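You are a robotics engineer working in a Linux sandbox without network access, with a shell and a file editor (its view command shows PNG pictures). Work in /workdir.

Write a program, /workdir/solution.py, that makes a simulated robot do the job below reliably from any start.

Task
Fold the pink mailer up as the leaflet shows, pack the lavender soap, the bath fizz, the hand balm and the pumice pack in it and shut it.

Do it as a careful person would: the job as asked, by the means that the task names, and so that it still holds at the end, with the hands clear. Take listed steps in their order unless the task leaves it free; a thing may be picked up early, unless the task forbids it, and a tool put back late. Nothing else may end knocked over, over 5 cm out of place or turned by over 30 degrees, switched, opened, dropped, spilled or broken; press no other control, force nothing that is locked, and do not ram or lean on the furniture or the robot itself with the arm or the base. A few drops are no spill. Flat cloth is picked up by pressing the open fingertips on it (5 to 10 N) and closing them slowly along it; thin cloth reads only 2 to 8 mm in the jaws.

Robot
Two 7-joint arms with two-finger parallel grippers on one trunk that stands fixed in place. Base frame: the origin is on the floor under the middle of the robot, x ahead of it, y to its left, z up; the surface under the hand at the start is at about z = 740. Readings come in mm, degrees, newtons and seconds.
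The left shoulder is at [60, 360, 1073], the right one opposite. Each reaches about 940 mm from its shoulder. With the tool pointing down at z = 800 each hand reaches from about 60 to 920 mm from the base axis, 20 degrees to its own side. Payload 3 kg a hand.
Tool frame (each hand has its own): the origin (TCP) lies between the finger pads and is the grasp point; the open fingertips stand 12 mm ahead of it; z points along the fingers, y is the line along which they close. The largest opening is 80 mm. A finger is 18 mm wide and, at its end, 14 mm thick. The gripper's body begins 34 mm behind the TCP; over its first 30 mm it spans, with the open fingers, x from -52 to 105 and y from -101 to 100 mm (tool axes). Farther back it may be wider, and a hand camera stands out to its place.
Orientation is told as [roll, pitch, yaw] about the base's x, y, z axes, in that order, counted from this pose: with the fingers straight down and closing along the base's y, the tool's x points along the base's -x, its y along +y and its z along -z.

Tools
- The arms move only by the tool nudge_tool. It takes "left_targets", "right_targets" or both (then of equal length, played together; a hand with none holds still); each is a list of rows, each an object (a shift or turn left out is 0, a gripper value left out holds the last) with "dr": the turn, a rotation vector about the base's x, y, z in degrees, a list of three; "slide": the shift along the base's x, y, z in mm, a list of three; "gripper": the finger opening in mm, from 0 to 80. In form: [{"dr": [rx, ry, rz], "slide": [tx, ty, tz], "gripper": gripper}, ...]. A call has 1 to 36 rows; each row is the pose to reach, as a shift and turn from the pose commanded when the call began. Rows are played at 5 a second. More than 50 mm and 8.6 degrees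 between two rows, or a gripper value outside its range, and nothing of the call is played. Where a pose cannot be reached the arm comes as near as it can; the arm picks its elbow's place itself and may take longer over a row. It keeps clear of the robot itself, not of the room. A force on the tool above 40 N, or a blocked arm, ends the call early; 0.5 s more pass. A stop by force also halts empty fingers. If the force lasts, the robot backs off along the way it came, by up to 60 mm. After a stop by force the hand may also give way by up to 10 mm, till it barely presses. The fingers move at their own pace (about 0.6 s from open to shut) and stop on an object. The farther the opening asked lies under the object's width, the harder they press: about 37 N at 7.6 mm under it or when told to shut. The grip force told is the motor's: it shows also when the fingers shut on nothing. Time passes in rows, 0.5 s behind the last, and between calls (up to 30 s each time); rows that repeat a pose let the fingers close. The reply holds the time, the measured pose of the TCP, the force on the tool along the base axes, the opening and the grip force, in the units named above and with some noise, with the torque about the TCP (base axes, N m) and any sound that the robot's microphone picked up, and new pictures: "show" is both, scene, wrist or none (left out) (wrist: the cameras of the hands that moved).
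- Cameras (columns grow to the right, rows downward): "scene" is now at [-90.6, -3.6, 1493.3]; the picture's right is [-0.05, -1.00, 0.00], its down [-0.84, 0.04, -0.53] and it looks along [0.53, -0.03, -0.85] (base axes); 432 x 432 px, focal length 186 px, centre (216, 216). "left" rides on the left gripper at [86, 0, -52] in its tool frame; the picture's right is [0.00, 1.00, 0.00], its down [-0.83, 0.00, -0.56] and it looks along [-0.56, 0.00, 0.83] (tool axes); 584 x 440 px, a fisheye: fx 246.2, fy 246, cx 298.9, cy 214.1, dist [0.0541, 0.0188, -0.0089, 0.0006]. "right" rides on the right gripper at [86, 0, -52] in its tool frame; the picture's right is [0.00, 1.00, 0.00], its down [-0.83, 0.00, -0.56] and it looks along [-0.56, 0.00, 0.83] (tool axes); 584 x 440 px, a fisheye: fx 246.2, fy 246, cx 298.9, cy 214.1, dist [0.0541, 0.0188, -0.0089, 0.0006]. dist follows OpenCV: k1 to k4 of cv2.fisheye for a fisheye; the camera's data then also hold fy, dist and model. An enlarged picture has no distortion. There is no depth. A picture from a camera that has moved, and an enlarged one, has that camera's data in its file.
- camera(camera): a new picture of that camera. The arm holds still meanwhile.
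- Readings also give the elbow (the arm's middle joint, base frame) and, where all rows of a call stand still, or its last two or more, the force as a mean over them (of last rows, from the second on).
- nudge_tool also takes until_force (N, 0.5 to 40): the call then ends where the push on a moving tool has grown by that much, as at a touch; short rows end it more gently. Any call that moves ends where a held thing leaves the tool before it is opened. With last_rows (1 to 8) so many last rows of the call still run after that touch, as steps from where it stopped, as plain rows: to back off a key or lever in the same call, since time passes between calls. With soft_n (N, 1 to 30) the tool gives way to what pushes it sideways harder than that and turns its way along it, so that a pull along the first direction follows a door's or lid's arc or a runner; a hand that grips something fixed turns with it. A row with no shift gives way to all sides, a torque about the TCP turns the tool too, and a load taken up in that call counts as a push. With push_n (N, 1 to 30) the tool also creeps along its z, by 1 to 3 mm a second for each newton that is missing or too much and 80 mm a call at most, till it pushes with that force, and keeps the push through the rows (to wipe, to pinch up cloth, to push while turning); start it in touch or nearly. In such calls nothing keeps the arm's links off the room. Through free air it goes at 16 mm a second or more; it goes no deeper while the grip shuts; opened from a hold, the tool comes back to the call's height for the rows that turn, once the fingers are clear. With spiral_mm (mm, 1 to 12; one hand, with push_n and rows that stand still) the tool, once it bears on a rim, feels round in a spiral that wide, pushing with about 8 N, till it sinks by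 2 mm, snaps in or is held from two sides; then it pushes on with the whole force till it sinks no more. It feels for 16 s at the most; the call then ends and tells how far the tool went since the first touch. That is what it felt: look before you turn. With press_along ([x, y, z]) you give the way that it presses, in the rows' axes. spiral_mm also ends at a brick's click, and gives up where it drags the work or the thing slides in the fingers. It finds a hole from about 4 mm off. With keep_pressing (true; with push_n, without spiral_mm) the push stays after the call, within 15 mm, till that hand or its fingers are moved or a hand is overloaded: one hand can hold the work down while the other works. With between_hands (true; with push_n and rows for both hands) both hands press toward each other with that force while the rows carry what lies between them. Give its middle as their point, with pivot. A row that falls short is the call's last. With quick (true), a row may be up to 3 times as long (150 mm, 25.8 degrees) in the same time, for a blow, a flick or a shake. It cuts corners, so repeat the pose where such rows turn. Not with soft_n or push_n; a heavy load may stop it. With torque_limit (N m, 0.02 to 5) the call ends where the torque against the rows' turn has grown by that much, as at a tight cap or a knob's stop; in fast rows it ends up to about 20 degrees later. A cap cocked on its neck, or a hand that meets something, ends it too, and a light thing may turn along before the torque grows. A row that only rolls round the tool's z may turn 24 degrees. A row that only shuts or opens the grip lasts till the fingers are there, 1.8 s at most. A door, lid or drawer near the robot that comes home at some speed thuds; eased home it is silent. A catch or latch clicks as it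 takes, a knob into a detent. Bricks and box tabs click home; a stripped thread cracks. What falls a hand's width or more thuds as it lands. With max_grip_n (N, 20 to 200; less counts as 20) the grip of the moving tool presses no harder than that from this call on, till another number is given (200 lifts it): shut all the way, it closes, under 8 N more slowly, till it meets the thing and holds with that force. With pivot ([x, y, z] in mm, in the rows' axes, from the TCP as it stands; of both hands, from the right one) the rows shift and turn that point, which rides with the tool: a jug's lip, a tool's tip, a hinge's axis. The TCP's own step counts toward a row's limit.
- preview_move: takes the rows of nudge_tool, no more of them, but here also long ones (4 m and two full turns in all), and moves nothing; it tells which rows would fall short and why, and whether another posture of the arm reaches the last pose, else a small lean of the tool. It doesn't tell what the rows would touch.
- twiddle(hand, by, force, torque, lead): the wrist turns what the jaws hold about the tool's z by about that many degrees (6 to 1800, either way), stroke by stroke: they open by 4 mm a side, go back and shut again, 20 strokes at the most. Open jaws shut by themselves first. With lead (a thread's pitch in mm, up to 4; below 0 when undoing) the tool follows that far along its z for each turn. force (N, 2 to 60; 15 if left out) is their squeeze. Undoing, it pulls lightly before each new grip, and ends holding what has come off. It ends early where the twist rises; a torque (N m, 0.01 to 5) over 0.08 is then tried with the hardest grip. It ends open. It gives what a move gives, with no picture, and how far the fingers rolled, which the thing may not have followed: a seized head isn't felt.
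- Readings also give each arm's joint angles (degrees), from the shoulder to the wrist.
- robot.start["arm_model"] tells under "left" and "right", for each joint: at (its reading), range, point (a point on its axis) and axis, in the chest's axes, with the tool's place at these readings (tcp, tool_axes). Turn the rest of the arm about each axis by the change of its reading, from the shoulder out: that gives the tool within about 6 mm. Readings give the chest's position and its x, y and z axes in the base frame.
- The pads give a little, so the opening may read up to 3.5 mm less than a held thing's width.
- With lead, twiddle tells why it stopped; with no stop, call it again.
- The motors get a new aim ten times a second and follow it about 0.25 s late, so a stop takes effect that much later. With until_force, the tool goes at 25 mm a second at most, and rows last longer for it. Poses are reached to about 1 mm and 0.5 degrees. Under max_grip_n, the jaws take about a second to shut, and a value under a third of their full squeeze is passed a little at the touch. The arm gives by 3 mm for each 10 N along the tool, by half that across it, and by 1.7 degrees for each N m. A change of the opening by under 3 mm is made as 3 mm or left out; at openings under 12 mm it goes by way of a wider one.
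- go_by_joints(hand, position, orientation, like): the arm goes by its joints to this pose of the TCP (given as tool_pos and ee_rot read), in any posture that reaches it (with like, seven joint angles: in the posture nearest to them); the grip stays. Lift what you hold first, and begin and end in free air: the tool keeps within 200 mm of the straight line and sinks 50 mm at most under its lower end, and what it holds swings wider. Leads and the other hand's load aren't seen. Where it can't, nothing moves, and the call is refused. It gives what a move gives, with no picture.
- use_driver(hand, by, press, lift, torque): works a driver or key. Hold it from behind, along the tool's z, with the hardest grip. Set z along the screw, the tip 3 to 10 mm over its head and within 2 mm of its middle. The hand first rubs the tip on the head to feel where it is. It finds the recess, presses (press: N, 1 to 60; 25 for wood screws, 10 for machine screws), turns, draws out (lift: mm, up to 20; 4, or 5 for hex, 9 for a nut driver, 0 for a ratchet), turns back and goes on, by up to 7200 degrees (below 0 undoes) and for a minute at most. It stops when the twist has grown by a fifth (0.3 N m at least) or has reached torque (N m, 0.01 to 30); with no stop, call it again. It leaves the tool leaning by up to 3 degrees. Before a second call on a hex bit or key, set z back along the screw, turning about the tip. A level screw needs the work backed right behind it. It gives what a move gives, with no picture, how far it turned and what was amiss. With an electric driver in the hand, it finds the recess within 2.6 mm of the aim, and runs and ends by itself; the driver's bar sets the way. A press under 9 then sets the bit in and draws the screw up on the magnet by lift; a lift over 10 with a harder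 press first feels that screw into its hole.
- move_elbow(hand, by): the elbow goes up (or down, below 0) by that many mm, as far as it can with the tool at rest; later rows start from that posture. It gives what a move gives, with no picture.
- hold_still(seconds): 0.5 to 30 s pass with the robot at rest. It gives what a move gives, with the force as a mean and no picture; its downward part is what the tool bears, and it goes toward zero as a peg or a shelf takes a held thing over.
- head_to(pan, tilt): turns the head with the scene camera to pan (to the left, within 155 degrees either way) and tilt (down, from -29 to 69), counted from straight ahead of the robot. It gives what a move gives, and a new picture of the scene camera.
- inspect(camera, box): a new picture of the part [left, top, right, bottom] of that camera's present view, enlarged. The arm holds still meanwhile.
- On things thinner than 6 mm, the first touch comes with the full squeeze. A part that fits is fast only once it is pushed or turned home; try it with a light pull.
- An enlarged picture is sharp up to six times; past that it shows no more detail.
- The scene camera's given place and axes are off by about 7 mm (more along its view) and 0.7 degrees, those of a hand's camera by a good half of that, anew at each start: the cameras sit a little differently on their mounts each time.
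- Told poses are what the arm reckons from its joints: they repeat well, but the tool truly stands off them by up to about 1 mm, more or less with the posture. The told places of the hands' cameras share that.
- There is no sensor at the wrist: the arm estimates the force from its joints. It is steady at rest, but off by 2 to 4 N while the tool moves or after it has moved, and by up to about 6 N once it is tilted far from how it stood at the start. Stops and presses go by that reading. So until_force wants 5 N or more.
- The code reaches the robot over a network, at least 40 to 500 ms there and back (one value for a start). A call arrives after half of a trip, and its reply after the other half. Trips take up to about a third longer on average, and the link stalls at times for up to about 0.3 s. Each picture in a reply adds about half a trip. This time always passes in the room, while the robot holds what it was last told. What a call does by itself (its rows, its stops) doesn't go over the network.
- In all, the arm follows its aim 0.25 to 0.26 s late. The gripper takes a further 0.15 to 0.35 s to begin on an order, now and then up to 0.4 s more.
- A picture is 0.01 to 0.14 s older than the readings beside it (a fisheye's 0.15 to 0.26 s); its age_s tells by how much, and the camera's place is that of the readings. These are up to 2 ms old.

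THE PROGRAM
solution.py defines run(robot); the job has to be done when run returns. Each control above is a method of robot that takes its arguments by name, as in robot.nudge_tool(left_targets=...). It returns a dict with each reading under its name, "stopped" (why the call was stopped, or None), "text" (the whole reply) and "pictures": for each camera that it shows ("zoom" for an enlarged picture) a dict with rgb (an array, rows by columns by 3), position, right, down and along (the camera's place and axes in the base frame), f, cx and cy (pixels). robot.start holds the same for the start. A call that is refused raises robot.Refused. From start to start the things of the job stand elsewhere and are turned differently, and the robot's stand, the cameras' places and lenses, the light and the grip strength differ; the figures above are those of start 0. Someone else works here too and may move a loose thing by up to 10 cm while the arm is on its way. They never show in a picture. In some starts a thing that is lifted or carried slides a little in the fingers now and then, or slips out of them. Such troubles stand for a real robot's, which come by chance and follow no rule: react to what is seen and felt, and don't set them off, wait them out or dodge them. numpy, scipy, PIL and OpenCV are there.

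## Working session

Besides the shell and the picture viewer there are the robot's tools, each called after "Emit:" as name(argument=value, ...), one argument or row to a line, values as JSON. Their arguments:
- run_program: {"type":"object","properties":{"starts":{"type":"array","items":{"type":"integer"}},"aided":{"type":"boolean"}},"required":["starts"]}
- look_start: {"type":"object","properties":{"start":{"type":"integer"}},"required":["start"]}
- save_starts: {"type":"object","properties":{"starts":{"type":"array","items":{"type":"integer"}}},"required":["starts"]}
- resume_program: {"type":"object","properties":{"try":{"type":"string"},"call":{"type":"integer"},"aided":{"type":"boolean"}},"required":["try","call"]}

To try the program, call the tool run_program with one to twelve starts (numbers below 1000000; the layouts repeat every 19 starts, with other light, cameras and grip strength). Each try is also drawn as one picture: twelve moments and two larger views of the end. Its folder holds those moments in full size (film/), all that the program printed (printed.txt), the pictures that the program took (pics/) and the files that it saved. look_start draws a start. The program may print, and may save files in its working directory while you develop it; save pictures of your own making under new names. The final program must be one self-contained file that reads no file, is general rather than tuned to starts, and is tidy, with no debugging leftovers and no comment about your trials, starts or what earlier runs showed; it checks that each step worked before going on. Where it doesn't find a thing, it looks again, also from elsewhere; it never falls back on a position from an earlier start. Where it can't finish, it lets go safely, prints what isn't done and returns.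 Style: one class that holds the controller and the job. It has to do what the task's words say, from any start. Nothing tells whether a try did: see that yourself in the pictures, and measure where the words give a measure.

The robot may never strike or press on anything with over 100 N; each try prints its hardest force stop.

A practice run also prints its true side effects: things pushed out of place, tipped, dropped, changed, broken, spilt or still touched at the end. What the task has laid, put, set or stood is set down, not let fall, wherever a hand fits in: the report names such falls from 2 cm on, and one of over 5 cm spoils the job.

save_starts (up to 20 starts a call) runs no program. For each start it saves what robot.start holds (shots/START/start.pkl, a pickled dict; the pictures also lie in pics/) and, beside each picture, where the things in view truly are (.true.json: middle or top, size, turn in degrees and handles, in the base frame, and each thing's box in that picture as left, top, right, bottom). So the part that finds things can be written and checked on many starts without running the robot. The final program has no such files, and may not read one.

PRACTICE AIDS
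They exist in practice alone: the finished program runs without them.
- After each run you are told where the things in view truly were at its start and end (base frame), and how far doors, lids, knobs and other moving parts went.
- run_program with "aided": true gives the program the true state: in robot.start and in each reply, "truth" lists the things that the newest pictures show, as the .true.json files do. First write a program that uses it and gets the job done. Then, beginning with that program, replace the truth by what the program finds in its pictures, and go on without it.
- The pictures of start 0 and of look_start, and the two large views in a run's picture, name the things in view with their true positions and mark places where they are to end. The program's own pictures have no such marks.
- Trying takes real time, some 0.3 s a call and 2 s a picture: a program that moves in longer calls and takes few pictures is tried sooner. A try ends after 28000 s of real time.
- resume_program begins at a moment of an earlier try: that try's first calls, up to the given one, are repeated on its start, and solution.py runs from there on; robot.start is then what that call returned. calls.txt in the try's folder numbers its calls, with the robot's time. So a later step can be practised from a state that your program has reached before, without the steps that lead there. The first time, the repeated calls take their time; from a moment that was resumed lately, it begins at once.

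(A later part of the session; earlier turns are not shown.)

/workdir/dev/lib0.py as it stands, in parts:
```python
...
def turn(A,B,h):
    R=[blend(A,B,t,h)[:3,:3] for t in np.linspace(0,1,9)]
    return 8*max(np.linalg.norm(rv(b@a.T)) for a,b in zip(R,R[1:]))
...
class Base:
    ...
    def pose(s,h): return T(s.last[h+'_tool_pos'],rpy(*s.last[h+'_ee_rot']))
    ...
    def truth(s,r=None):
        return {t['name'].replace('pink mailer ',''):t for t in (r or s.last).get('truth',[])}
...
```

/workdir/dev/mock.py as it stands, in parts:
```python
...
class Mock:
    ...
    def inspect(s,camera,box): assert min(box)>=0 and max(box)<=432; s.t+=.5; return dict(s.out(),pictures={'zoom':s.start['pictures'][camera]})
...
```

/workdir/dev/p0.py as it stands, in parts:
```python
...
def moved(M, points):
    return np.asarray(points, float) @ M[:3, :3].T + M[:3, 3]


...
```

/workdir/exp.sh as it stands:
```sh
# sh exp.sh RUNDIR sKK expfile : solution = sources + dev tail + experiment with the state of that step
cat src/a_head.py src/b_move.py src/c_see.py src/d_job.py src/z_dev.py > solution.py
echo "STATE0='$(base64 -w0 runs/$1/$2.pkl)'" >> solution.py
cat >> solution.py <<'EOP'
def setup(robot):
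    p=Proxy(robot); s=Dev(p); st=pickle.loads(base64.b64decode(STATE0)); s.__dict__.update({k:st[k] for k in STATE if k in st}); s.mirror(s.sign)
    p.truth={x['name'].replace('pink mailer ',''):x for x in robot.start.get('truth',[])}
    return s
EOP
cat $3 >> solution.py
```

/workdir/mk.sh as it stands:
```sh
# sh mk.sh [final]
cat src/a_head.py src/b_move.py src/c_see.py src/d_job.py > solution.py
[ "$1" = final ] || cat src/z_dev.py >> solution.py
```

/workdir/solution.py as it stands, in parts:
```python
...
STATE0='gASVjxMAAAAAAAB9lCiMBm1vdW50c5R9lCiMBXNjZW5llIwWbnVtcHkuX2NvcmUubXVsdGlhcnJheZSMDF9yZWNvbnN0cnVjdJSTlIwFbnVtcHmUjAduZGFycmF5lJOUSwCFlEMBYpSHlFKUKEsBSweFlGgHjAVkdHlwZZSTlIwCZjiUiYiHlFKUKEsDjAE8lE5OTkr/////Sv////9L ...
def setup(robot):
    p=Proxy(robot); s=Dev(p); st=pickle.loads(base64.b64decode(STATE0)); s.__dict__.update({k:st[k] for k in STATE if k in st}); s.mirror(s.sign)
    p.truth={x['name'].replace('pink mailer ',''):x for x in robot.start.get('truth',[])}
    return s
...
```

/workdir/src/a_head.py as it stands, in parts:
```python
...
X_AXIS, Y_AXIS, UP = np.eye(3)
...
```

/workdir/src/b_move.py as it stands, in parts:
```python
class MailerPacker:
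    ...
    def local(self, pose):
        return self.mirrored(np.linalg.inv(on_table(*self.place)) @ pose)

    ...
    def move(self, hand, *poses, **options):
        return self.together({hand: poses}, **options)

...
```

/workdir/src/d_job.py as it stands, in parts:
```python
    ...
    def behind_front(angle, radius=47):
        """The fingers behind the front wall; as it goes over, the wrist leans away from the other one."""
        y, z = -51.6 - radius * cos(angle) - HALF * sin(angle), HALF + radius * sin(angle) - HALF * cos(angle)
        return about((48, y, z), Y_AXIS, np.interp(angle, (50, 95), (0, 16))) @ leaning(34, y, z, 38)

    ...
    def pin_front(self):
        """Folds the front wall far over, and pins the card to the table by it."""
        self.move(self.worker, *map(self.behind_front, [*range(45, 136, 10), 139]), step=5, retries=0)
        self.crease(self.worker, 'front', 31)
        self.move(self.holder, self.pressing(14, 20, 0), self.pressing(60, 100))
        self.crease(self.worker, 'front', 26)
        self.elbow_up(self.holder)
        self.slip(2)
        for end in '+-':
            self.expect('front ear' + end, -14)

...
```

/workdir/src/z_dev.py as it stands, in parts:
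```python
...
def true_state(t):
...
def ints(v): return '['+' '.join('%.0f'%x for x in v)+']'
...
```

```bash
cd /workdir; for r in 083_start77 083_start87 083_start80; do echo "#### $r"; awk '/^== 3/{p=1} /^== 4/{p=0} p' runs/$r/log.txt | grep -v "let_go\|home:\|tidied\|feel_table\|prise_base\|^    q" | cut -c1-200 | sed 's/NOTE stopped in/STOP/; s/: the force on.*//' | head -70; done
```

```text
#### 083_start77
== 3 raise the front and back walls call 67 t=103
 68 t108 get_under_front:961 L[-28 -137 168.3] F[0 0 0] w0.0 box[0 1 1 0]  
# f06 get_under_front:963 ok=1 seen 0.81 n585 cpu0.2 at[425 76 -177] err[-0.1 1.4 -0.0] 
 73 t114 get_under_front:969 R[-10 70 14.2] F[3 -0 3] w80.1 box[0 1 1 -0]  
 83 t143 get_under_front:974 L[34 -89 22.6] F[1 -1 1] w0.0 box[1 1 19 0] ba=21 ou-=3 ou+=3 
 84 t147 get_under_front:976 L[33 -79 40.3] F[1 0 2] w0.0 box[1 2 23 0] ba=26 ou-=3 ou+=3 
 85 t150 get_under_front:977 R[-10 2 60.0] F[2 0 0] w80.1 box[-1 5 23 0] ba=25 
 86 t154 get_under_front:979 R[-9 3 8.4] F[2 -5 20] w79.8 L[34 -89 25.5] F[1 -2 -4] w0.0 box[-0 1 3 0] fr=41 ba=19 
 87 t158 pin_front:994 L[34 -55 47.6] F[1 -3 0] w0.0 q[-57 61 61] box[1 16 2 2] fr=76 ba=17 STOP row 13 (right hand)
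!! FAILED raise the front and back walls RuntimeError('stopped in row 13 (right hand)
# f07 insist:1331 ok=1 seen 0.93 n482 cpu2.7 at[427 55 -179] err[0.4 3.4 0.3] fr=42/42(0.8) ba=17/18(0.0)
100 t185 get_under_front:961 L[-29 -137 168.0] F[1 -1 1] w0.0 box[-0 3 16 0] fr=42 ba=18 
# f08 get_under_front:963 ok=1 seen 0.75 n618 cpu0.2 at[427 55 -178] err[0.3 3.7 0.4] B=18/?(0.0) fr=42/42(0.8) ba=17/18(0.0)
105 t192 get_under_front:969 R[-10 70 14.5] F[2 -1 2] w80.1 box[-0 4 16 0] ba=18 fr=42 
106 t194 get_under_front:973 R[-10 70 7.2] F[1 0 5] w80.1 box[-1 4 17 0] ba=18 fr=42 TOUCH
107 t195 get_under_front:973 R[-10 70 6.6] F[2 -0 24] w80.1 box[-1 4 16 0] ba=18 ou+=3 fr=42 ou-=3 
108 t197 get_under_front:974 L[34 -88 21.9] F[1 -1 2] w0.0 box[-1 4 16 0] ba=18 fr=42 ou-=3 ou+=3 
109 t201 get_under_front:976 L[34 -80 39.8] F[2 -0 3] w0.0 box[-1 5 20 0] ba=22 fr=42 ou-=3 ou+=4 
110 t205 get_under_front:977 R[-10 2 59.3] F[1 1 0] w80.1 box[-1 5 20 0] fr=42 ba=22 
111 t209 get_under_front:979 R[-10 3 6.6] F[1 -1 15] w79.8 L[34 -89 26.4] F[1 -1 0] w0.0 box[-1 -2 0 0] fr=50 ba=14 
112 t212 pin_front:994 L[33 -58 47.6] F[1 -3 1] w0.0 q[33 23 -11] box[1 5 3 1] fr=84 ba=16 STOP row 12 (right hand)
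!! FAILED raise the front and back walls RuntimeError('stopped in row 12 (right hand)
# f09 insist:1331 ok=1 seen 0.94 n480 cpu2.0 at[429 50 -179] err[0.6 3.2 -0.0] fr=45/44(0.8) ba=16/17(0.0)
124 t235 get_under_front:961 L[-28 -136 167.3] F[-0 -1 -0] w0.0 box[-1 3 16 -0] fr=44 ba=17 
# f10 get_under_front:963 ok=1 seen 0.75 n619 cpu0.1 at[428 50 -179] err[0.2 3.3 0.0] B=17/?(0.0) fr=45/44(0.7) ba=17/17(0.0)
129 t242 get_under_front:969 R[-11 70 14.2] F[3 -0 1] w80.1 box[-0 3 16 -0] ba=17 fr=44 
130 t244 get_under_front:973 R[-10 70 7.2] F[1 -0 4] w80.1 box[-0 3 16 -0] ba=17 fr=44 TOUCH
131 t245 get_under_front:973 R[-10 70 6.7] F[0 -0 22] w80.1 box[-0 3 15 -0] ba=17 fr=44 
132 t248 get_under_front:974 L[34 -88 21.8] F[1 -1 1] w0.0 box[-0 3 15 -0] ba=17 fr=44 ou-=3 ou+=3 
133 t252 get_under_front:976 L[33 -80 40.1] F[1 -0 2] w0.0 box[-0 5 20 -0] ba=22 fr=45 ou-=3 ou+=3 
134 t255 get_under_front:977 R[-11 2 59.8] F[2 -0 -1] w80.1 box[-0 5 20 0] fr=45 ba=22 
135 t259 get_under_front:979 R[-10 4 6.7] F[-0 -1 15] w79.8 L[34 -89 26.5] F[2 -0 1] w0.0 box[-0 -2 0 0] fr=50 ba=14 
136 t264 pin_front:994 L[33 -24 34.2] F[-1 -2 5] w0.0 q[34 27 -8] box[0 1 0 1] fr=135 ba=14 
137 t265 crease:989 L[33 -20 29.9] F[-3 2 16] w0.0 box[0 1 0 1] fr=142 ba=14 fe-=-13 fe+=-13 
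138 t267 crease:989 L[34 -19 25.1] F[-3 5 28] w0.0 box[0 1 0 1] fr=146 ba=14 fe-=-26 fe+=-26 
139 t268 crease:989 L[34 -19 24.0] F[-3 5 30] w0.0 box[0 1 0 1] fr=148 ba=14 fe-=-30 fe+=-30 
140 t270 pin_front:996 R[-10 59 99.7] F[2 0 1] w80.1 q[20 15 27] box[0 1 0 1] fr=150 fe-=-33 ba=16 fe+=-33 
141 t271 crease:989 L[34 -19 22.5] F[-2 6 26] w0.0 box[0 1 0 1] fr=150 fe-=-33 ba=16 fe+=-33 
142 t272 crease:989 L[34 -19 22.4] F[-2 5 25] w0.0 box[0 1 0 1] fr=150 fe-=-34 ba=16 fe+=-33 
143 t273 crease:989 L[34 -20 21.9] F[-7 0 34] w0.0 box[0 1 0 1] fr=150 fe-=-34 ba=16 fe+=-34 
  elbow right [20 15 27 142 67 10 -105] None ['right hand out of reach, approached as far as the arm can: row 1']
145 t278 raise_back:1015 R[32 249 33.9] F[2 0 0] w0.0 box[1 -1 0 1] fr=150 fe-=-34 ba=17 fe+=-34 
146 t282 raise_back:1016 R[32 91 184.6] F[3 2 0] w0.0 box[1 -1 0 1] fr=150 fe-=-34 li=9 ba=73 fe+=-34 
147 t285 raise_back:1018 R[33 63 45.4] F[1 3 1] w0.0 box[1 -1 0 1] fr=150 ba=86 li=4 fe-=-34 fe+=-34 
148 t287 raise_back:1019 R[32 27 37.3] F[2 8 4] w0.0 box[1 -1 0 1] ba=128 fr=150 li=-8 fe-=-34 fe+=-34 
149 t289 crease:989 R[33 23 34.1] F[1 2 17] w0.0 box[1 -2 0 1] ba=134 fr=150 li=-18 fe-=-34 fe+=-34 
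150 t290 crease:989 R[33 22 32.1] F[-0 2 22] w0.0 box[1 -2 0 1] ba=136 fr=150 li=-22 fe-=-34 fe+=-34 
151 t291 crease:989 R[33 23 30.7] F[1 2 21] w0.0 box[1 -2 0 1] ba=137 fr=150 li=-23 fe-=-34 be-=-3 fe+=-34 
153 t300 raise_back:1022 R[32 226 115.4] F[2 -3 -0] w0.0 box[1 -1 0 1] fr=150 fe-=-34 ba=78 li=-10 fe+=-34 
154 t303 raise_walls:1030 L[20 -117 96.1] F[2 -0 0] w0.0 box[-3 15 1 5] fr=90 li=-10 fe-=-16 fe+=-16 ba=77 
# f11 raise_walls:1033 ok=1 seen 0.83 n421 cpu0.7 at[425 32 -184] err[-0.5 0.6 0.3] fr=89/90(0.7) ba=76/77(0.8) li=-9/-10(0.2)
#### 083_start87
== 3 raise the front and back walls call 66 t=86
 67 t89 get_under_front:961 R[-27 -137 166.8] F[-1 0 0] w0.0 box[-1 0 1 -0]  
# f06 get_under_front:963 ok=1 seen 0.85 n586 cpu0.2 at[458 -67 -1] err[1.2 0.3 0.0] 
 72 t94 get_under_front:969 L[-10 70 14.8] F[1 -2 -1] w79.9 box[-1 -0 1 -0]  
 82 t120 get_under_front:974 R[34 -88 22.2] F[-2 -1 -0] w0.0 box[-0 -0 20 -0] ba=22 ou+=3 ou-=3 
 83 t124 get_under_front:976 R[34 -81 40.3] F[-3 -6 2] w0.0 box[-0 1 23 0] ba=26 ou+=3 ou-=3 
 84 t128 get_under_front:977 L[-10 3 59.9] F[1 -0 -2] w79.9 box[-1 5 23 1] ba=25 
 85 t131 get_under_front:979 L[-9 2 9.4] F[0 -5 15] w79.9 R[34 -89 26.3] F[-1 -2 -4] w0.0 box[0 1 3 1] fr=40 ba=20 
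 86 t135 pin_front:994 R[34 -50 46.8] F[-1 -3 1] w0.0 q[-46 53 58] box[0 20 1 2] fr=76 ba=17 STOP row 14 (left hand)
!! FAILED raise the front and back walls RuntimeError('stopped in row 14 (left hand)
# f07 insist:1331 ok=1 seen 0.88 n532 cpu2.8 at[461 -39 1] err[1.4 -1.5 -0.2] fr=43/44(0.9) ba=17/18(0.0)
 99 t157 get_under_front:961 R[-28 -137 167.9] F[-2 -0 -1] w0.0 box[-1 1 16 0] fr=44 ba=18 
# f08 get_under_front:963 ok=1 seen 0.79 n616 cpu0.2 at[462 -39 1] err[1.6 -1.7 -0.1] B=18/?(0.0) fr=43/44(0.7) ba=18/18(0.0)
104 t163 get_under_front:969 L[-10 70 14.1] F[1 -1 0] w79.9 box[-2 2 16 0] ba=18 fr=44 
105 t165 get_under_front:973 L[-10 70 7.6] F[0 0 0] w79.9 box[-2 2 17 0] ba=18 fr=44 TOUCH
106 t166 get_under_front:973 L[-10 70 7.1] F[-1 0 19] w79.9 box[-2 2 16 0] ba=18 fr=44 
107 t168 get_under_front:974 R[34 -87 21.9] F[-1 -0 1] w0.0 box[-2 2 16 0] ba=18 fr=44 
108 t171 get_under_front:976 R[34 -80 40.2] F[-2 1 -0] w0.0 box[-1 3 20 0] ba=22 fr=44 ou+=3 ou-=3 
109 t174 get_under_front:977 L[-10 2 59.6] F[1 -0 -1] w79.9 box[-1 3 20 0] fr=44 ba=22 
110 t178 get_under_front:979 L[-10 3 7.3] F[-1 -2 14] w79.9 R[34 -89 27.2] F[-1 -0 1] w0.0 box[-1 -3 0 0] fr=51 ba=14 
111 t183 pin_front:994 R[34 -24 36.7] F[-2 -2 2] w0.0 q[24 30 1] box[-1 3 0 1] fr=132 ba=15 STOP row 20 (left hand)
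!! FAILED raise the front and back walls RuntimeError('stopped in row 20 (left hand)
# f09 insist:1331 ok=1 seen 0.89 n579 cpu2.6 at[470 -24 6] err[1.9 -1.8 -0.1] fr=70/71(0.7) ba=17/17(0.0)
123 t203 get_under_front:961 R[-28 -138 166.4] F[-1 2 1] w0.0 box[-2 2 16 -0] fr=71 ba=17 
# f10 get_under_front:963 ok=1 seen 0.78 n544 cpu0.1 at[469 -24 6] err[1.4 -1.6 -0.1] B=18/?(0.0) fr=69/71(0.7) ba=18/17(0.0)
128 t208 get_under_front:969 L[-9 70 14.6] F[1 -0 -1] w79.9 box[-1 2 16 -0] ba=17 fr=71 
129 t210 get_under_front:973 L[-10 70 7.7] F[1 -0 1] w79.9 box[-1 2 16 -0] ba=17 fr=71 TOUCH
130 t211 get_under_front:973 L[-10 70 7.2] F[0 -0 20] w79.9 box[-1 2 16 -0] ba=17 fr=71 
131 t213 get_under_front:974 R[34 -89 22.1] F[-2 -2 0] w0.0 box[-1 2 16 -0] ba=17 fr=71 
132 t216 get_under_front:977 L[-10 2 60.0] F[0 0 -2] w79.9 box[-1 2 16 -0] fr=71 ba=17 
133 t220 get_under_front:979 L[-10 4 7.2] F[-2 0 13] w79.9 R[34 -89 26.5] F[-1 0 -0] w0.0 box[-2 -4 0 0] fr=71 ba=14 
134 t224 pin_front:994 R[34 -34 41.2] F[-1 -1 2] w0.0 q[14 32 11] box[-1 1 0 1] fr=121 ba=14 STOP row 19 (left hand)
!! FAILED raise the front and back walls RuntimeError('stopped in row 19 (left hand)
# f11 insist:1331 ok=1 seen 0.87 n601 cpu2.5 at[473 -14 9] err[1.7 -1.6 0.0] fr=71/71(0.7) ba=16/17(0.0)
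146 t244 get_under_front:961 R[-28 -137 167.4] F[0 -2 -0] w0.0 box[-1 2 16 -0] fr=71 ba=17 
# f12 get_under_front:963 ok=1 seen 0.83 n571 cpu0.1 at[473 -14 9] err[1.5 -1.5 -0.0] B=17/?(0.0) fr=70/71(0.8) ba=17/17(0.0)
151 t249 get_under_front:969 L[-10 70 14.1] F[1 -1 -0] w79.9 box[-1 2 16 -0] ba=17 fr=71 
152 t251 get_under_front:973 L[-10 70 7.6] F[1 1 2] w79.9 box[-2 2 16 -0] ba=17 fr=71 TOUCH
153 t252 get_under_front:973 L[-10 70 7.1] F[1 2 20] w79.9 box[-2 2 15 -0] ba=17 fr=71 
154 t255 get_under_front:974 R[33 -89 21.9] F[-1 -0 0] w0.0 box[-2 2 15 -0] ba=17 fr=71 
155 t258 get_under_front:977 L[-10 2 59.9] F[-0 -0 -2] w79.9 box[-2 2 16 -0] fr=71 ba=17 
156 t262 get_under_front:979 L[-9 3 7.2] F[-1 1 14] w79.9 R[33 -90 26.3] F[-2 -1 1] w0.0 box[-2 -4 0 0] fr=71 ba=14 
157 t266 pin_front:994 R[33 -26 32.7] F[-2 -6 5] w0.0 q[7 36 21] box[-2 -2 0 0] fr=137 ba=14 fe+=-4 fe-=-4 
158 t268 crease:989 R[33 -23 29.1] F[-4 -2 17] w0.0 box[-2 -2 0 0] fr=143 ba=14 fe+=-17 fe-=-17 
159 t269 crease:989 R[33 -21 24.8] F[-9 -0 28] w0.0 box[-2 -2 0 0] fr=148 ba=14 fe+=-30 fe-=-30 
160 t270 crease:989 R[33 -20 24.3] F[-9 1 31] w0.0 box[-2 -2 0 0] fr=149 ba=14 fe+=-32 fe-=-35 
161 t272 pin_front:996 L[-9 60 100.5] F[1 -1 -2] w79.9 q[16 15 26] box[-2 -2 0 0] fr=150 fe+=-32 ba=16 fe-=-34 
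162 t273 crease:989 R[33 -22 23.3] F[-6 2 26] w0.0 box[-2 -2 0 0] fr=149 fe+=-32 ba=16 fe-=-33 
163 t273 crease:989 R[33 -22 23.2] F[-9 -3 32] w0.0 box[-2 -2 0 0] fr=149 fe+=-32 ba=16 fe-=-33 
164 t274 crease:989 R[33 -22 23.2] F[-7 -0 28] w0.0 box[-2 -2 0 0] fr=149 fe+=-32 ba=16 fe-=-33 
  elbow left [16 16 26 142 69 8 -102] None ['left hand out of reach, approached as far as the arm can: row 1']
166 t278 raise_back:1015 L[33 249 34.5] F[1 -0 -2] w0.0 box[-2 -4 0 0] fr=149 fe+=-32 ba=16 fe-=-33 
167 t282 raise_back:1016 L[33 91 185.1] F[2 1 -2] w0.0 box[-2 -4 0 0] fr=149 fe+=-32 li=10 ba=72 fe-=-33 
168 t285 raise_back:1018 L[33 63 45.0] F[2 2 -1] w0.0 box[-2 -4 0 0] fr=149 ba=83 li=6 fe+=-32 fe-=-33 
169 t287 raise_back:1019 L[33 26 39.1] F[0 5 3] w0.0 box[-2 -4 0 0] fr=149 ba=126 li=-6 fe+=-32 fe-=-33 
170 t288 crease:989 L[34 23 34.8] F[1 1 12] w0.0 box[-2 -4 0 0] fr=149 ba=131 li=-14 fe+=-32 fe-=-33 
171 t290 crease:989 L[34 23 30.5] F[-1 1 19] w0.0 box[-2 -4 0 0] ba=136 fr=149 li=-22 fe+=-32 fe-=-33 
172 t290 crease:989 L[34 22 28.8] F[-1 1 22] w0.0 box[-1 -4 0 0] ba=138 fr=149 li=-26 fe+=-32 be+=-3 fe-=-33 
174 t299 raise_back:1022 L[32 227 115.5] F[1 0 -1] w0.0 box[-1 -4 0 0] fr=149 fe+=-32 ba=78 li=-12 fe-=-33 
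175 t302 raise_walls:1030 R[19 -117 96.2] F[-1 -0 -1] w0.0 box[-5 11 0 3] fr=89 li=-12 fe+=-15 fe-=-15 ba=77 
# f13 raise_walls:1033 ok=1 seen 0.69 n515 cpu0.6 at[467 -0 12] err[1.8 1.0 0.2] fr=71/89(0.4) ba=77/77(0.8) li=-11/-12(0.1)
#### 083_start80
== 3 raise the front and back walls call 75 t=100
 76 t103 get_under_front:961 L[-27 -137 167.5] F[0 -0 -4] w0.0 box[0 1 1 -0]  
# f06 get_under_front:963 ok=1 seen 0.82 n586 cpu0.2 at[438 67 -179] err[-0.2 -0.0 -0.1] 
 81 t109 get_under_front:969 R[-10 70 12.9] F[0 -1 0] w80.0 box[-0 0 1 -0]  
 91 t135 get_under_front:974 L[34 -88 21.9] F[0 -1 -4] w0.0 box[1 -0 18 0] ba=20 fr=5 ou-=3 ou+=3 
 92 t138 get_under_front:976 L[34 -80 40.2] F[3 -1 -4] w0.0 box[1 1 22 0] ba=25 fr=6 ou-=3 ou+=3 
 93 t142 get_under_front:977 R[-10 2 60.2] F[-1 -2 -0] w80.0 box[-0 3 22 0] fr=6 ba=24 
 94 t146 get_under_front:979 R[-9 0 9.1] F[-1 -5 16] w79.8 L[34 -89 25.5] F[0 -4 -7] w0.0 box[0 -1 3 0] fr=42 ba=20 
 95 t150 pin_front:994 L[33 -22 34.4] F[1 -1 2] w0.0 q[-46 61 58] box[1 5 0 2] fr=133 ba=15 
 96 t151 crease:989 L[34 -22 27.8] F[1 1 8] w0.0 box[1 5 0 2] fr=138 ba=15 fe-=-6 fe+=-6 
 97 t152 crease:989 L[34 -20 23.8] F[1 2 22] w0.0 box[1 5 0 2] fr=143 ba=15 fe-=-17 fe+=-17 
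 98 t154 crease:989 L[34 -19 21.7] F[-1 5 32] w0.0 box[1 5 0 2] fr=147 ba=15 fe-=-28 fe+=-28 
 99 t155 pin_front:996 R[-11 60 100.6] F[0 0 2] w80.0 q[16 17 30] box[1 5 0 2] fr=149 fe-=-29 ba=15 fe+=-29 
100 t156 crease:989 L[34 -20 20.3] F[-1 3 28] w0.0 box[1 5 0 2] fr=149 fe-=-29 ba=15 fe+=-29 
101 t156 crease:989 L[34 -20 20.3] F[-1 3 28] w0.0 box[1 5 0 2] fr=149 fe-=-29 ba=15 fe+=-29 
102 t157 crease:989 L[34 -20 20.3] F[-1 3 28] w0.0 box[1 5 0 2] fr=149 fe-=-29 ba=15 fe+=-29 
  elbow right [16 17 30 140 61 10 -100] None ['right hand out of reach, approached as far as the arm can: row 1']
104 t161 raise_back:1015 R[33 254 35.9] F[1 14 4] w0.0 box[2 0 0 2] fr=150 fe-=-32 ba=15 fe+=-32 
105 t165 raise_back:1016 R[31 90 185.7] F[1 1 1] w0.0 box[2 0 0 2] fr=150 fe-=-35 li=10 ba=74 fe+=-36 
106 t168 raise_back:1018 R[32 63 45.2] F[-1 3 1] w0.0 box[2 0 0 2] fr=150 ba=88 fe-=-35 fe+=-36 
107 t170 raise_back:1019 R[32 27 37.8] F[-5 7 3] w0.0 box[2 0 0 2] fr=150 ba=130 li=-8 fe-=-35 fe+=-36 
108 t172 crease:989 R[33 24 34.9] F[-4 1 13] w0.0 box[2 0 0 2] fr=150 ba=135 li=-16 fe-=-35 fe+=-36 
109 t173 crease:989 R[33 22 32.1] F[-4 1 21] w0.0 box[2 0 0 2] ba=138 fr=150 li=-22 fe-=-35 be-=-3 fe+=-36 
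110 t174 crease:989 R[33 22 30.2] F[-4 -0 22] w0.0 box[2 0 0 2] ba=140 fr=150 li=-24 fe-=-35 be-=-6 fe+=-36 
112 t183 raise_back:1022 R[32 225 117.0] F[-0 -1 0] w0.0 box[2 1 0 2] fr=150 fe-=-35 ba=80 li=-11 fe+=-36 
113 t186 raise_walls:1030 L[20 -117 97.2] F[2 -2 -3] w0.0 box[-1 22 0 3] fr=90 li=-11 fe-=-17 fe+=-18 ba=79 
# f07 raise_walls:1033 ok=1 seen 0.82 n441 cpu0.8 at[438 38 -182] err[0.2 0.1 0.1] fr=89/90(0.6) ba=78/79(0.8) li=-10/-11(0.2)
```

```bash
cd /workdir; cat > dev/e10.py <<'E'
def run(robot):
    s=setup(robot); tp,_=true_state(s.robot.truth); s.place=tp-[0,1,0]; h=s.holder
    def show(tag):
        r=s.reply; R=turn(UP,s.place[2]); tp,tf=true_state(s.robot.truth)
        print(tag,'H',np.round(moved(s.local(s.pose(h)),(0,0,12)),1),'F',ints(R.T@r[h+'_wrist_force']),'T',np.round(R.T@r[h+'_wrist_torque'],1),'q',ints(r[h+'_joint angles']),'W F',ints(R.T@r[s.worker+'_wrist_force']),ints(r[s.worker+'_joint angles']),'fr',tf.get('front'),'z',s.robot.truth['pink mailer']['centre'][2],r['stopped'])
    show('start')
    for a in [*range(45,136,5),139]:
        try: s.move(s.worker,s.behind_front(a),step=5,retries=0)
        except RuntimeError as e: print(e)
        show(a)
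        if a in(75,95): s.robot.inspect(camera='scene',box=[120,110,310,300])
E
sh exp.sh 083_start87 s03 dev/e10.py
```

```text
(no output)
```

Emit:
resume_program(
  try="083_start87",
  call=85,
  aided=true,
)

```text
start 87: the program ran to its end; ended at 148 s after 22 calls; force stops 0; side effects: gift box is still touched; gift box front is still touched; gift box lid is still touched; picture: runs/087_start87/film.png
truly, at the start (base frame, mm): pink mailer middle [482.0, -4.0, 741.0], turned -88.0 degrees; lavender soap middle [384.0, 219.0, 749.0], turned 143.0 degrees; pink mailer inside top [486.0, -4.0, 743.0], turned -88.0 degrees; bath fizz middle [403.0, 371.0, 749.0], turned -88.0 degrees; hand balm middle [430.0, -338.0, 749.0], turned -157.0 degrees; pumice pack middle [571.0, -418.0, 749.0], turned -167.0 degrees; pink mailer left inner wall middle [476.0, 187.0, 741.0], turned to -0.0 degrees (shut 90.0, open 0.0); pink mailer left lid wing middle [639.0, 109.0, 741.0], turned to 0.0 degrees (shut 90.0, open 0.0); pink mailer left back ear middle [558.0, 116.0, 741.0], turned to 0.0 degrees (shut 90.0, open 0.0); pink mailer left wall top middle [477.0, 156.0, 741.0], turned to -0.0 degrees (shut 90.0, open 0.0); pink mailer left outer wall middle [478.0, 123.0, 741.0], turned to -0.0 degrees (shut 90.0, open 0.0); pink mailer right inner wall middle [488.0, -195.0, 741.0], turned to -0.0 degrees (shut 90.0, open 0.0); pink mailer right back ear middle [565.0, -119.0, 741.0], turned to 0.0 degrees (shut 90.0, open 0.0); pink mailer right lid wing middle [645.0, -107.0, 741.0], turned to 0.0 degrees (shut 90.0, open 0.0); pink mailer right wall top middle [487.0, -164.0, 741.0], turned to -0.0 degrees (shut 90.0, open 0.0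); pink mailer right outer wall middle [486.0, -132.0, 741.0], turned to -0.0 degrees (shut 90.0, open 0.0)
truly, at the end (base frame, mm): pink mailer middle [459.0, -54.0, 741.0], turned 1.0 degrees; lavender soap middle [610.0, 470.0, 749.0], turned -180.0 degrees; pink mailer inside top [459.0, -50.0, 743.0], turned 1.0 degrees; bath fizz middle [517.0, 470.0, 749.0], turned 0.0 degrees; hand balm middle [421.0, -470.0, 749.0], turned -180.0 degrees; pumice pack middle [571.0, -418.0, 749.0], turned -167.0 degrees; pink mailer front wall middle [460.0, -86.0, 763.0], turned to 132.3 degrees (shut 90.0, open 0.0); pink mailer back wall middle [458.0, 25.0, 749.0], turned to 15.5 degrees (shut 90.0, open 0.0); pink mailer right front ear middle [577.0, -86.0, 762.0], turned to -0.0 degrees (shut 90.0, open 0.0); pink mailer right outer wall middle [587.0, -53.0, 742.0], turned to 0.2 degrees (shut 90.0, open 0.0); pink mailer left front ear middle [342.0, -89.0, 762.0], turned to -0.0 degrees (shut 90.0, open 0.0); pink mailer left outer wall middle [332.0, -56.0, 742.0], turned to 0.2 degrees (shut 90.0, open 0.0); pink mailer left back ear middle [341.0, 22.0, 749.0], turned to 0.0 degrees (shut 90.0, open 0.0); pink mailer right wall top middle [619.0, -53.0, 742.0], turned to 0.0 degrees (shut 90.0, open 0.0); pink mailer right back ear middle [576.0, 25.0, 749.0], turned to 0.0 degrees (shut 90.0, open 0.0); pink mailer lid middle [458.0, 101.0, 770.0], turned to 0.1 degrees (shut 90.0, open 0.0)
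truly, parts that move: pink mailer left inner wall turns from 90 (shut) to 0 (open) degrees: -0 at the start, -0 to -0 on the way, 0 at the end; pink mailer left lid wing turns from 90 (shut) to 0 (open) degrees: 0 at the start, 0 to 0.1 on the way, 0.1 at the end; pink mailer left back ear turns from 90 (shut) to 0 (open) degrees: 0 at the start, 0 to 0 on the way, 0 at the end; pink mailer left wall top turns from 90 (shut) to 0 (open) degrees: -0 at the start, -0 to -0 on the way, 0 at the end; pink mailer left outer wall turns from 90 (shut) to 0 (open) degrees: -0 at the start, -0 to 2.9 on the way, 0.2 at the end; pink mailer right inner wall turns from 90 (shut) to 0 (open) degrees: -0 at the start, -0 to -0 on the way, -0 at the end; pink mailer right back ear turns from 90 (shut) to 0 (open) degrees: 0 at the start, 0 to 0 on the way, 0 at the end; pink mailer right lid wing turns from 90 (shut) to 0 (open) degrees: 0 at the start, 0 to 0 on the way, 0 at the end
  8.5] F [1 -2 14] T [0.1 0.1 0.2] q [19 39 29 126 52 3 -102] W F [-1 -3 -4] [-49 51 55 143 -16 7 -78] fr 48.9 z 743.0 None
60 H [-8.8  4.1  8.7] F [1 -1 12] T [ 0.  -0.1  0.1] q [19 39 29 126 52 3 -102] W F [-2 -6 -2] [-49 51 56 143 -15 9 -77] fr 53.6 z 743.0 None
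65 H [-8.7  5.4  7.1] F [2 -0 12] T [0.2 0.1 0.1] q [19 39 29 126 52 3 -102] W F [-2 -5 -2] [-49 51 56 142 -15 12 -76] fr 61.4 z 742.0 None
70 H [-8.7  5.4  7.1] F [2 0 12] T [0.2 0.  0.2] q [19 39 29 126 52 3 -102] W F [-0 -5 -2] [-49 51 57 141 -14 14 -76] fr 66.3 z 741.0 None
75 H [-8.7  5.4  7.2] F [2 -0 13] T [0.1 0.1 0.1] q [19 39 29 126 52 3 -102] W F [1 -4 -2] [-49 52 58 140 -13 16 -75] fr 71.5 z 742.0 None
80 H [-8.7  5.5  7.1] F [1 1 13] T [0.1 0.1 0.1] q [19 39 29 126 52 3 -102] W F [-2 -4 -4] [-48 52 58 139 -12 18 -74] fr 76.3 z 742.0 None
85 H [-8.7  5.4  7.3] F [1 1 13] T [0.1 0.1 0.2] q [19 39 29 126 52 3 -102] W F [-1 -5 -4] [-48 52 58 138 -11 20 -73] fr 80.2 z 742.0 None
90 H [-8.7  5.5  7.3] F [2 1 12] T [ 0.   0.3 -0. ] q [19 39 29 126 52 2 -102] W F [-1 -6 -0] [-47 52 58 137 -11 22 -72] fr 84.8 z 741.0 None
95 H [-8.6  5.6  7.1] F [2 1 12] T [0.1 0.1 0.1] q [19 39 29 126 52 3 -102] W F [-2 -5 0] [-46 53 58 136 -10 24 -71] fr 89.3 z 741.0 None
100 H [-8.6  5.6  7.1] F [2 1 11] T [0.1 0.1 0.1] q [19 39 29 126 52 3 -102] W F [-3 -5 -0] [-46 53 58 136 -10 23 -71] fr 93.8 z 741.0 None
105 H [-8.6  5.6  7.1] F [2 1 12] T [0.1 0.1 0.1] q [19 39 29 126 52 3 -102] W F [-2 -5 0] [-45 53 58 136 -10 23 -71] fr 98.2 z 741.0 None
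110 H [-8.6  5.6  7.1] F [2 1 12] T [0.1 0.1 0.1] q [19 39 29 126 52 3 -102] W F [1 -4 2] [-44 53 58 135 -10 23 -70] fr 103.2 z 741.0 None
115 H [-8.6  5.6  7.1] F [2 2 12] T [0.1 0.1 0.1] q [19 39 29 126 52 3 -102] W F [-0 -5 4] [-44 53 58 135 -10 22 -70] fr 107.3 z 741.0 None
120 H [-8.7  5.6  7.1] F [2 1 12] T [0.1 0.  0.1] q [19 39 29 126 52 3 -102] W F [-1 -3 3] [-43 54 57 135 -10 22 -70] fr 112.8 z 741.0 None
125 H [-8.7  5.6  7.1] F [2 1 12] T [0.1 0.1 0.1] q [19 39 29 126 52 3 -102] W F [-1 -3 6] [-42 54 57 135 -10 22 -70] fr 117.8 z 741.0 None
130 H [-8.7  5.6  7.1] F [2 1 12] T [0.1 0.1 0.1] q [19 39 29 126 52 3 -102] W F [-2 -2 3] [-42 54 57 134 -10 21 -70] fr 123.5 z 741.0 None
135 H [-8.7  5.6  7.1] F [1 1 12] T [0.1 0.1 0.1] q [19 39 29 126 52 3 -102] W F [-2 -4 6] [-41 55 56 134 -10 21 -70] fr 129.1 z 741.0 None
139 H [-8.7  5.6  7.1] F [2 1 12] T [0.1 0.1 0.1] q [19 39 29 126 52 3 -102] W F [-2 -4 5] [-40 55 56 134 -10 21 -70] fr 132.2 z 741.0 None
```

```bash
cd /workdir; cat > dev/e10.py <<'E'
def run(robot):
    s=setup(robot); d=pickle.loads(base64.b64decode(STATE0)); tp,_=true_state(s.robot.truth); s.place=tp-[0,1,0]; h=s.holder
    def show(tag):
        r=s.reply; R=turn(UP,s.place[2]); tp,tf=true_state(s.robot.truth)
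        print(tag,'H',np.round(moved(s.local(s.pose(h)),(0,0,12)),1),'F',ints(R.T@r[h+'_wrist_force']),'q',ints(r[h+'_joint angles']),'W F',ints(R.T@r[s.worker+'_wrist_force']),ints(r[s.worker+'_joint angles']),'fr',tf.get('front'),ints(tp-s.place))
    show('start')
    try: s.move(s.worker,*map(s.behind_front,[*range(45,136,10),139]),step=5,retries=0)
    except RuntimeError as e: print(s.reply['text'][-700:])
    show('end')
E
sh exp.sh 083_start87 s03 dev/e10.py
```

```text
(no output)
```

Emit:
resume_program(
  try="083_start87",
  call=85,
  aided=true,
)

```text
start 87: the program ran to its end; ended at 134 s after 1 calls; force stops 1, the hardest at 40 N; side effects: gift box is still touched; gift box front is still touched; picture: runs/088_start87/film.png
truly, at the start (base frame, mm): pink mailer middle [482.0, -4.0, 741.0], turned -88.0 degrees; lavender soap middle [384.0, 219.0, 749.0], turned 143.0 degrees; pink mailer inside top [486.0, -4.0, 743.0], turned -88.0 degrees; bath fizz middle [403.0, 371.0, 749.0], turned -88.0 degrees; hand balm middle [430.0, -338.0, 749.0], turned -157.0 degrees; pumice pack middle [571.0, -418.0, 749.0], turned -167.0 degrees; pink mailer left inner wall middle [476.0, 187.0, 741.0], turned to -0.0 degrees (shut 90.0, open 0.0); pink mailer left lid wing middle [639.0, 109.0, 741.0], turned to 0.0 degrees (shut 90.0, open 0.0); pink mailer left back ear middle [558.0, 116.0, 741.0], turned to 0.0 degrees (shut 90.0, open 0.0); pink mailer left wall top middle [477.0, 156.0, 741.0], turned to -0.0 degrees (shut 90.0, open 0.0); pink mailer left outer wall middle [478.0, 123.0, 741.0], turned to -0.0 degrees (shut 90.0, open 0.0); pink mailer right inner wall middle [488.0, -195.0, 741.0], turned to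 -0.0 degrees (shut 90.0, open 0.0); pink mailer right back ear middle [565.0, -119.0, 741.0], turned to 0.0 degrees (shut 90.0, open 0.0); pink mailer right lid wing middle [645.0, -107.0, 741.0], turned to 0.0 degrees (shut 90.0, open 0.0); pink mailer right wall top middle [487.0, -164.0, 741.0], turned to -0.0 degrees (shut 90.0, open 0.0); pink mailer right outer wall middle [486.0, -132.0, 741.0], turned to -0.0 degrees (shut 90.0, open 0.0)
truly, at the end (base frame, mm): pink mailer middle [460.0, -44.0, 743.0], turned 1.0 degrees; lavender soap middle [610.0, 470.0, 749.0], turned -180.0 degrees; pink mailer inside top [460.0, -40.0, 744.0], turned 1.0 degrees; bath fizz middle [517.0, 470.0, 749.0], turned 0.0 degrees; hand balm middle [421.0, -470.0, 749.0], turned -180.0 degrees; pumice pack middle [571.0, -418.0, 749.0], turned -167.0 degrees; pink mailer front wall middle [461.0, -103.0, 772.0], turned to 74.1 degrees (shut 90.0, open 0.0); pink mailer back wall middle [458.0, 36.0, 749.0], turned to 16.5 degrees (shut 90.0, open 0.0); pink mailer right front ear middle [578.0, -100.0, 771.0], turned to 0.0 degrees (shut 90.0, open 0.0); pink mailer left outer wall middle [332.0, -47.0, 743.0], turned to 0.4 degrees (shut 90.0, open 0.0); pink mailer left front ear middle [344.0, -105.0, 771.0], turned to 0.0 degrees (shut 90.0, open 0.0); pink mailer left back ear middle [341.0, 31.0, 749.0], turned to 0.0 degrees (shut 90.0, open 0.0); pink mailer right outer wall middle [587.0, -41.0, 743.0], turned to 0.3 degrees (shut 90.0, open 0.0); pink mailer left wall top middle [300.0, -48.0, 743.0], turned to -0.0 degrees (shut 90.0, open 0.0); pink mailer right back ear middle [575.0, 37.0, 749.0], turned to 0.0 degrees (shut 90.0, open 0.0); pink mailer lid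 middle [456.0, 112.0, 769.0], turned to -0.2 degrees (shut 90.0, open 0.0)
truly, parts that move: pink mailer left inner wall turns from 90 (shut) to 0 (open) degrees: -0 at the start, -0 to -0 on the way, -0 at the end; pink mailer left lid wing turns from 90 (shut) to 0 (open) degrees: 0 at the start, 0 to 0 on the way, 0 at the end; pink mailer left back ear turns from 90 (shut) to 0 (open) degrees: 0 at the start, 0 to 0 on the way, 0 at the end; pink mailer left wall top turns from 90 (shut) to 0 (open) degrees: -0 at the start, -0 to -0 on the way, -0 at the end; pink mailer left outer wall turns from 90 (shut) to 0 (open) degrees: -0 at the start, -0 to 0.9 on the way, 0.4 at the end; pink mailer right inner wall turns from 90 (shut) to 0 (open) degrees: -0 at the start, -0 to -0 on the way, -0 at the end; pink mailer right back ear turns from 90 (shut) to 0 (open) degrees: 0 at the start, 0 to 0 on the way, 0 at the end; pink mailer right lid wing turns from 90 (shut) to 0 (open) degrees: 0 at the start, 0 to 0 on the way, 0 at the end
start H [-9.5  2.1  9.6] F [-0 -5 15] q [19 39 30 126 52 3 -102] W F [-1 -2 -4] [-48 52 53 144 -17 3 -79] fr 40.5 [0 1 0]
.0, 1275.2]
right_tool_pos: [494.2, -123.9, 796.9]
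right_ee_rot: [19.5, -36.1, 78.4]
right_wrist_force: [-2.2, -3.2, -0.8]
right_wrist_torque: [0.08, -0.1, -0.34]
right_width: 0.0
right_gripper_force: 32.6
right_joint angles: [-46.8, 52.6, 58.3, 136.3, -10.3, 23.4, -71.8]
right_elbow: [300.8, -514.0, 1230.1]
right joints allow a turn about the tool's z of: [230.0, -170.0]
chest position: [0.0, -0.1, 1072.8]
chest axes: [[1.0, 0.0, 0.0], [0.0, 1.0, 0.0], [0.0, 0.0, 1.0]]
head pan, tilt: [0.0, 52.0]
stops so far: 1, the hardest at 40 N
stopped in row 12 (left hand): the force on the tool passed its limit at 40 N (the readings are from after the stop); the commanded pose is now the measured one
end H [-8.   6.3  8.9] F [-0 3 3] q [19 38 29 126 52 3 -102] W F [-2 -3 -1] [-47 53 58 136 -10 23 -72] fr 74.1 [1 15 1]
```

```bash
cd /workdir; cat > dev/e10.py <<'E'
def run(robot):
    s=setup(robot); d=pickle.loads(base64.b64decode(STATE0)); tp,_=true_state(s.robot.truth); s.place=tp-[0,1,0]; h=s.holder
    def show(tag):
        r=s.reply; R=turn(UP,s.place[2]); tp,tf=true_state(s.robot.truth)
        print(tag,'H',np.round(moved(s.local(s.pose(h)),(0,0,12)),1),'F',ints(R.T@r[h+'_wrist_force']),'q',np.round(r[h+'_joint angles'],1),'W F',ints(R.T@r[s.worker+'_wrist_force']),ints(r[s.worker+'_joint angles']),'fr',tf.get('front'),ints(tp-s.place))
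    show('start')
    for angles in ([45,55,65,75],[85,95,105],[115,125,135,139]):
        try: s.move(s.worker,*map(s.behind_front,angles),step=5,retries=0)
        except RuntimeError as e: print(e)
        show(angles[-1])
E
sh exp.sh 083_start87 s03 dev/e10.py
```

```text
(no output)
```

Emit:
resume_program(
  try="083_start87",
  call=85,
  aided=true,
)

```text
start 87: the program ran to its end; ended at 137 s after 3 calls; force stops 0; side effects: gift box is still touched; gift box front is still touched; gift box lid is still touched; picture: runs/089_start87/film.png
truly, at the start (base frame, mm): pink mailer middle [482.0, -4.0, 741.0], turned -88.0 degrees; lavender soap middle [384.0, 219.0, 749.0], turned 143.0 degrees; pink mailer inside top [486.0, -4.0, 743.0], turned -88.0 degrees; bath fizz middle [403.0, 371.0, 749.0], turned -88.0 degrees; hand balm middle [430.0, -338.0, 749.0], turned -157.0 degrees; pumice pack middle [571.0, -418.0, 749.0], turned -167.0 degrees; pink mailer left inner wall middle [476.0, 187.0, 741.0], turned to -0.0 degrees (shut 90.0, open 0.0); pink mailer left lid wing middle [639.0, 109.0, 741.0], turned to 0.0 degrees (shut 90.0, open 0.0); pink mailer left back ear middle [558.0, 116.0, 741.0], turned to 0.0 degrees (shut 90.0, open 0.0); pink mailer left wall top middle [477.0, 156.0, 741.0], turned to -0.0 degrees (shut 90.0, open 0.0); pink mailer left outer wall middle [478.0, 123.0, 741.0], turned to -0.0 degrees (shut 90.0, open 0.0); pink mailer right inner wall middle [488.0, -195.0, 741.0], turned to -0.0 degrees (shut 90.0, open 0.0); pink mailer right back ear middle [565.0, -119.0, 741.0], turned to 0.0 degrees (shut 90.0, open 0.0); pink mailer right lid wing middle [645.0, -107.0, 741.0],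 turned to 0.0 degrees (shut 90.0, open 0.0); pink mailer right wall top middle [487.0, -164.0, 741.0], turned to -0.0 degrees (shut 90.0, open 0.0); pink mailer right outer wall middle [486.0, -132.0, 741.0], turned to -0.0 degrees (shut 90.0, open 0.0)
truly, at the end (base frame, mm): pink mailer middle [459.0, -54.0, 741.0], turned 1.0 degrees; lavender soap middle [610.0, 470.0, 749.0], turned -180.0 degrees; pink mailer inside top [459.0, -50.0, 743.0], turned 1.0 degrees; bath fizz middle [517.0, 470.0, 749.0], turned 0.0 degrees; hand balm middle [421.0, -470.0, 749.0], turned -180.0 degrees; pumice pack middle [571.0, -418.0, 749.0], turned -167.0 degrees; pink mailer front wall middle [460.0, -87.0, 763.0], turned to 131.8 degrees (shut 90.0, open 0.0); pink mailer back wall middle [458.0, 25.0, 749.0], turned to 15.5 degrees (shut 90.0, open 0.0); pink mailer right front ear middle [577.0, -86.0, 762.0], turned to -0.0 degrees (shut 90.0, open 0.0); pink mailer right outer wall middle [587.0, -52.0, 742.0], turned to 0.2 degrees (shut 90.0, open 0.0); pink mailer left front ear middle [342.0, -89.0, 762.0], turned to -0.0 degrees (shut 90.0, open 0.0); pink mailer left outer wall middle [332.0, -56.0, 742.0], turned to 0.2 degrees (shut 90.0, open 0.0); pink mailer left back ear middle [341.0, 22.0, 749.0], turned to 0.0 degrees (shut 90.0, open 0.0); pink mailer right wall top middle [619.0, -52.0, 742.0], turned to -0.0 degrees (shut 90.0, open 0.0); pink mailer right back ear middle [576.0, 25.0, 749.0], turned to 0.0 degrees (shut 90.0, open 0.0); pink mailer lid middle [457.0, 101.0, 770.0], turned to 0.0 degrees (shut 90.0, open 0.0)
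truly, parts that move: pink mailer left inner wall turns from 90 (shut) to 0 (open) degrees: -0 at the start, -0 to -0 on the way, -0 at the end; pink mailer left lid wing turns from 90 (shut) to 0 (open) degrees: 0 at the start, 0 to 0 on the way, 0 at the end; pink mailer left back ear turns from 90 (shut) to 0 (open) degrees: 0 at the start, 0 to 0 on the way, 0 at the end; pink mailer left wall top turns from 90 (shut) to 0 (open) degrees: -0 at the start, -0 to -0 on the way, 0 at the end; pink mailer left outer wall turns from 90 (shut) to 0 (open) degrees: -0 at the start, -0 to 0.9 on the way, 0.2 at the end; pink mailer right inner wall turns from 90 (shut) to 0 (open) degrees: -0 at the start, -0 to -0 on the way, -0 at the end; pink mailer right back ear turns from 90 (shut) to 0 (open) degrees: 0 at the start, 0 to 0 on the way, 0 at the end; pink mailer right lid wing turns from 90 (shut) to 0 (open) degrees: 0 at the start, 0 to 0 on the way, 0 at the end
start H [-9.5  2.1  9.6] F [-0 -5 15] q [  19.1   38.8   29.5  126.1   51.7    2.6 -102.3] W F [-1 -2 -4] [-48 52 53 144 -17 3 -79] fr 40.5 [0 1 0]
75 H [-8.7  4.3  8.8] F [0 0 16] q [  19.2   38.7   29.2  126.2   51.7    2.6 -102.1] W F [-1 -4 -5] [-48 52 57 140 -13 16 -75] fr 69.4 [1 3 0]
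105 H [-9.   5.4  7.3] F [2 1 12] q [  19.3   38.9   29.1  126.2   51.7    2.5 -102.1] W F [-2 -6 1] [-45 53 58 136 -10 23 -71] fr 97.2 [1 5 1]
139 H [-9.   5.4  7.3] F [2 1 12] q [  19.3   38.9   29.   126.2   51.6    2.6 -102.1] W F [-2 -2 4] [-40 55 56 134 -10 21 -70] fr 131.8 [1 5 1]
```

```bash
cd /workdir; python3 - <<'E'
p='src/d_job.py'; s=open(p).read()
old='''        """Folds the front wall far over, and pins the card to the table by it."""
        self.move(self.worker, *map(self.behind_front, [*range(45, 136, 10), 139]), step=5, retries=0)
'''
new='''        """Folds the front wall far over, with pauses for the card to settle, and pins the card by it."""
        for angles in ((45, 55, 65, 75), (85, 95, 105), (115, 125, 135, 139)):
            self.move(self.worker, *map(self.behind_front, angles), step=5, retries=0)
'''
assert old in s; open(p,'w').write(s.replace(old,new))
E
sh mk.sh; python3 dev/mock.py 2>&1 | tail -5; sh mk.sh final; awk 'length>120' solution.py; python3 -c "import solution"; diff solution.py dev/solution_084.py; cp solution.py dev/solution_090.py; cp -r src dev/src_090
```

```text
Could not shut the lid: the lid is not down
Could not shut the lid: the lid is not down
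Not done: shut the lid
t=713
mock: 405 calls, 713 s
626,635d625
<     def stray_pink(self):
<         """The area by the mailer's ends that the last pictures show pink, though no panel should cover it."""
<         spots = moved(on_table(*self.place), plane(np.arange(-228, 229, 4), np.arange(-48, 49, 4), 0))
<         frames, areas = unfold(self.place, self.folds), []
<         for view in self.views:
<             bare = np.isinf(first_hit(frames, eye_of(view), spots.reshape(-1, 3))).reshape(spots.shape[:2])
<             stray = bare & (sample(view['pink'], project(view, spots)) > .9)
<             areas.append(16 * cv2.erode(stray.astype(np.uint8), np.ones((3, 3))).sum())
<         return np.median(areas)
< 
647c637
<         If too few of its edges show, or too much pink lies beside it, all stays as it was.
---
>         If too few of its edges show, all stays as it was.
660c650
<             fits.append((self.seen() - max(self.stray_pink() - 400, 0) / 15000, self.hits, self.belief()))
---
>             fits.append((self.seen(), self.hits, self.belief()))
664,665c654,655
<         merit, self.hits, found = max(fits, key=lambda fit: fit[0])
<         if merit > least:
---
>         share, self.hits, found = max(fits, key=lambda fit: fit[0])
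>         if share > least:
668c658
<         return merit > least
---
>         return share > least
1003,1005c993,994
<         """Folds the front wall far over, with pauses for the card to settle, and pins the card by it."""
<         for angles in ((45, 55, 65, 75), (85, 95, 105), (115, 125, 135, 139)):
<             self.move(self.worker, *map(self.behind_front, angles), step=5, retries=0)
---
>         """Folds the front wall far over, and pins the card to the table by it."""
>         self.move(self.worker, *map(self.behind_front, [*range(45, 136, 10), 139]), step=5, retries=0)
```

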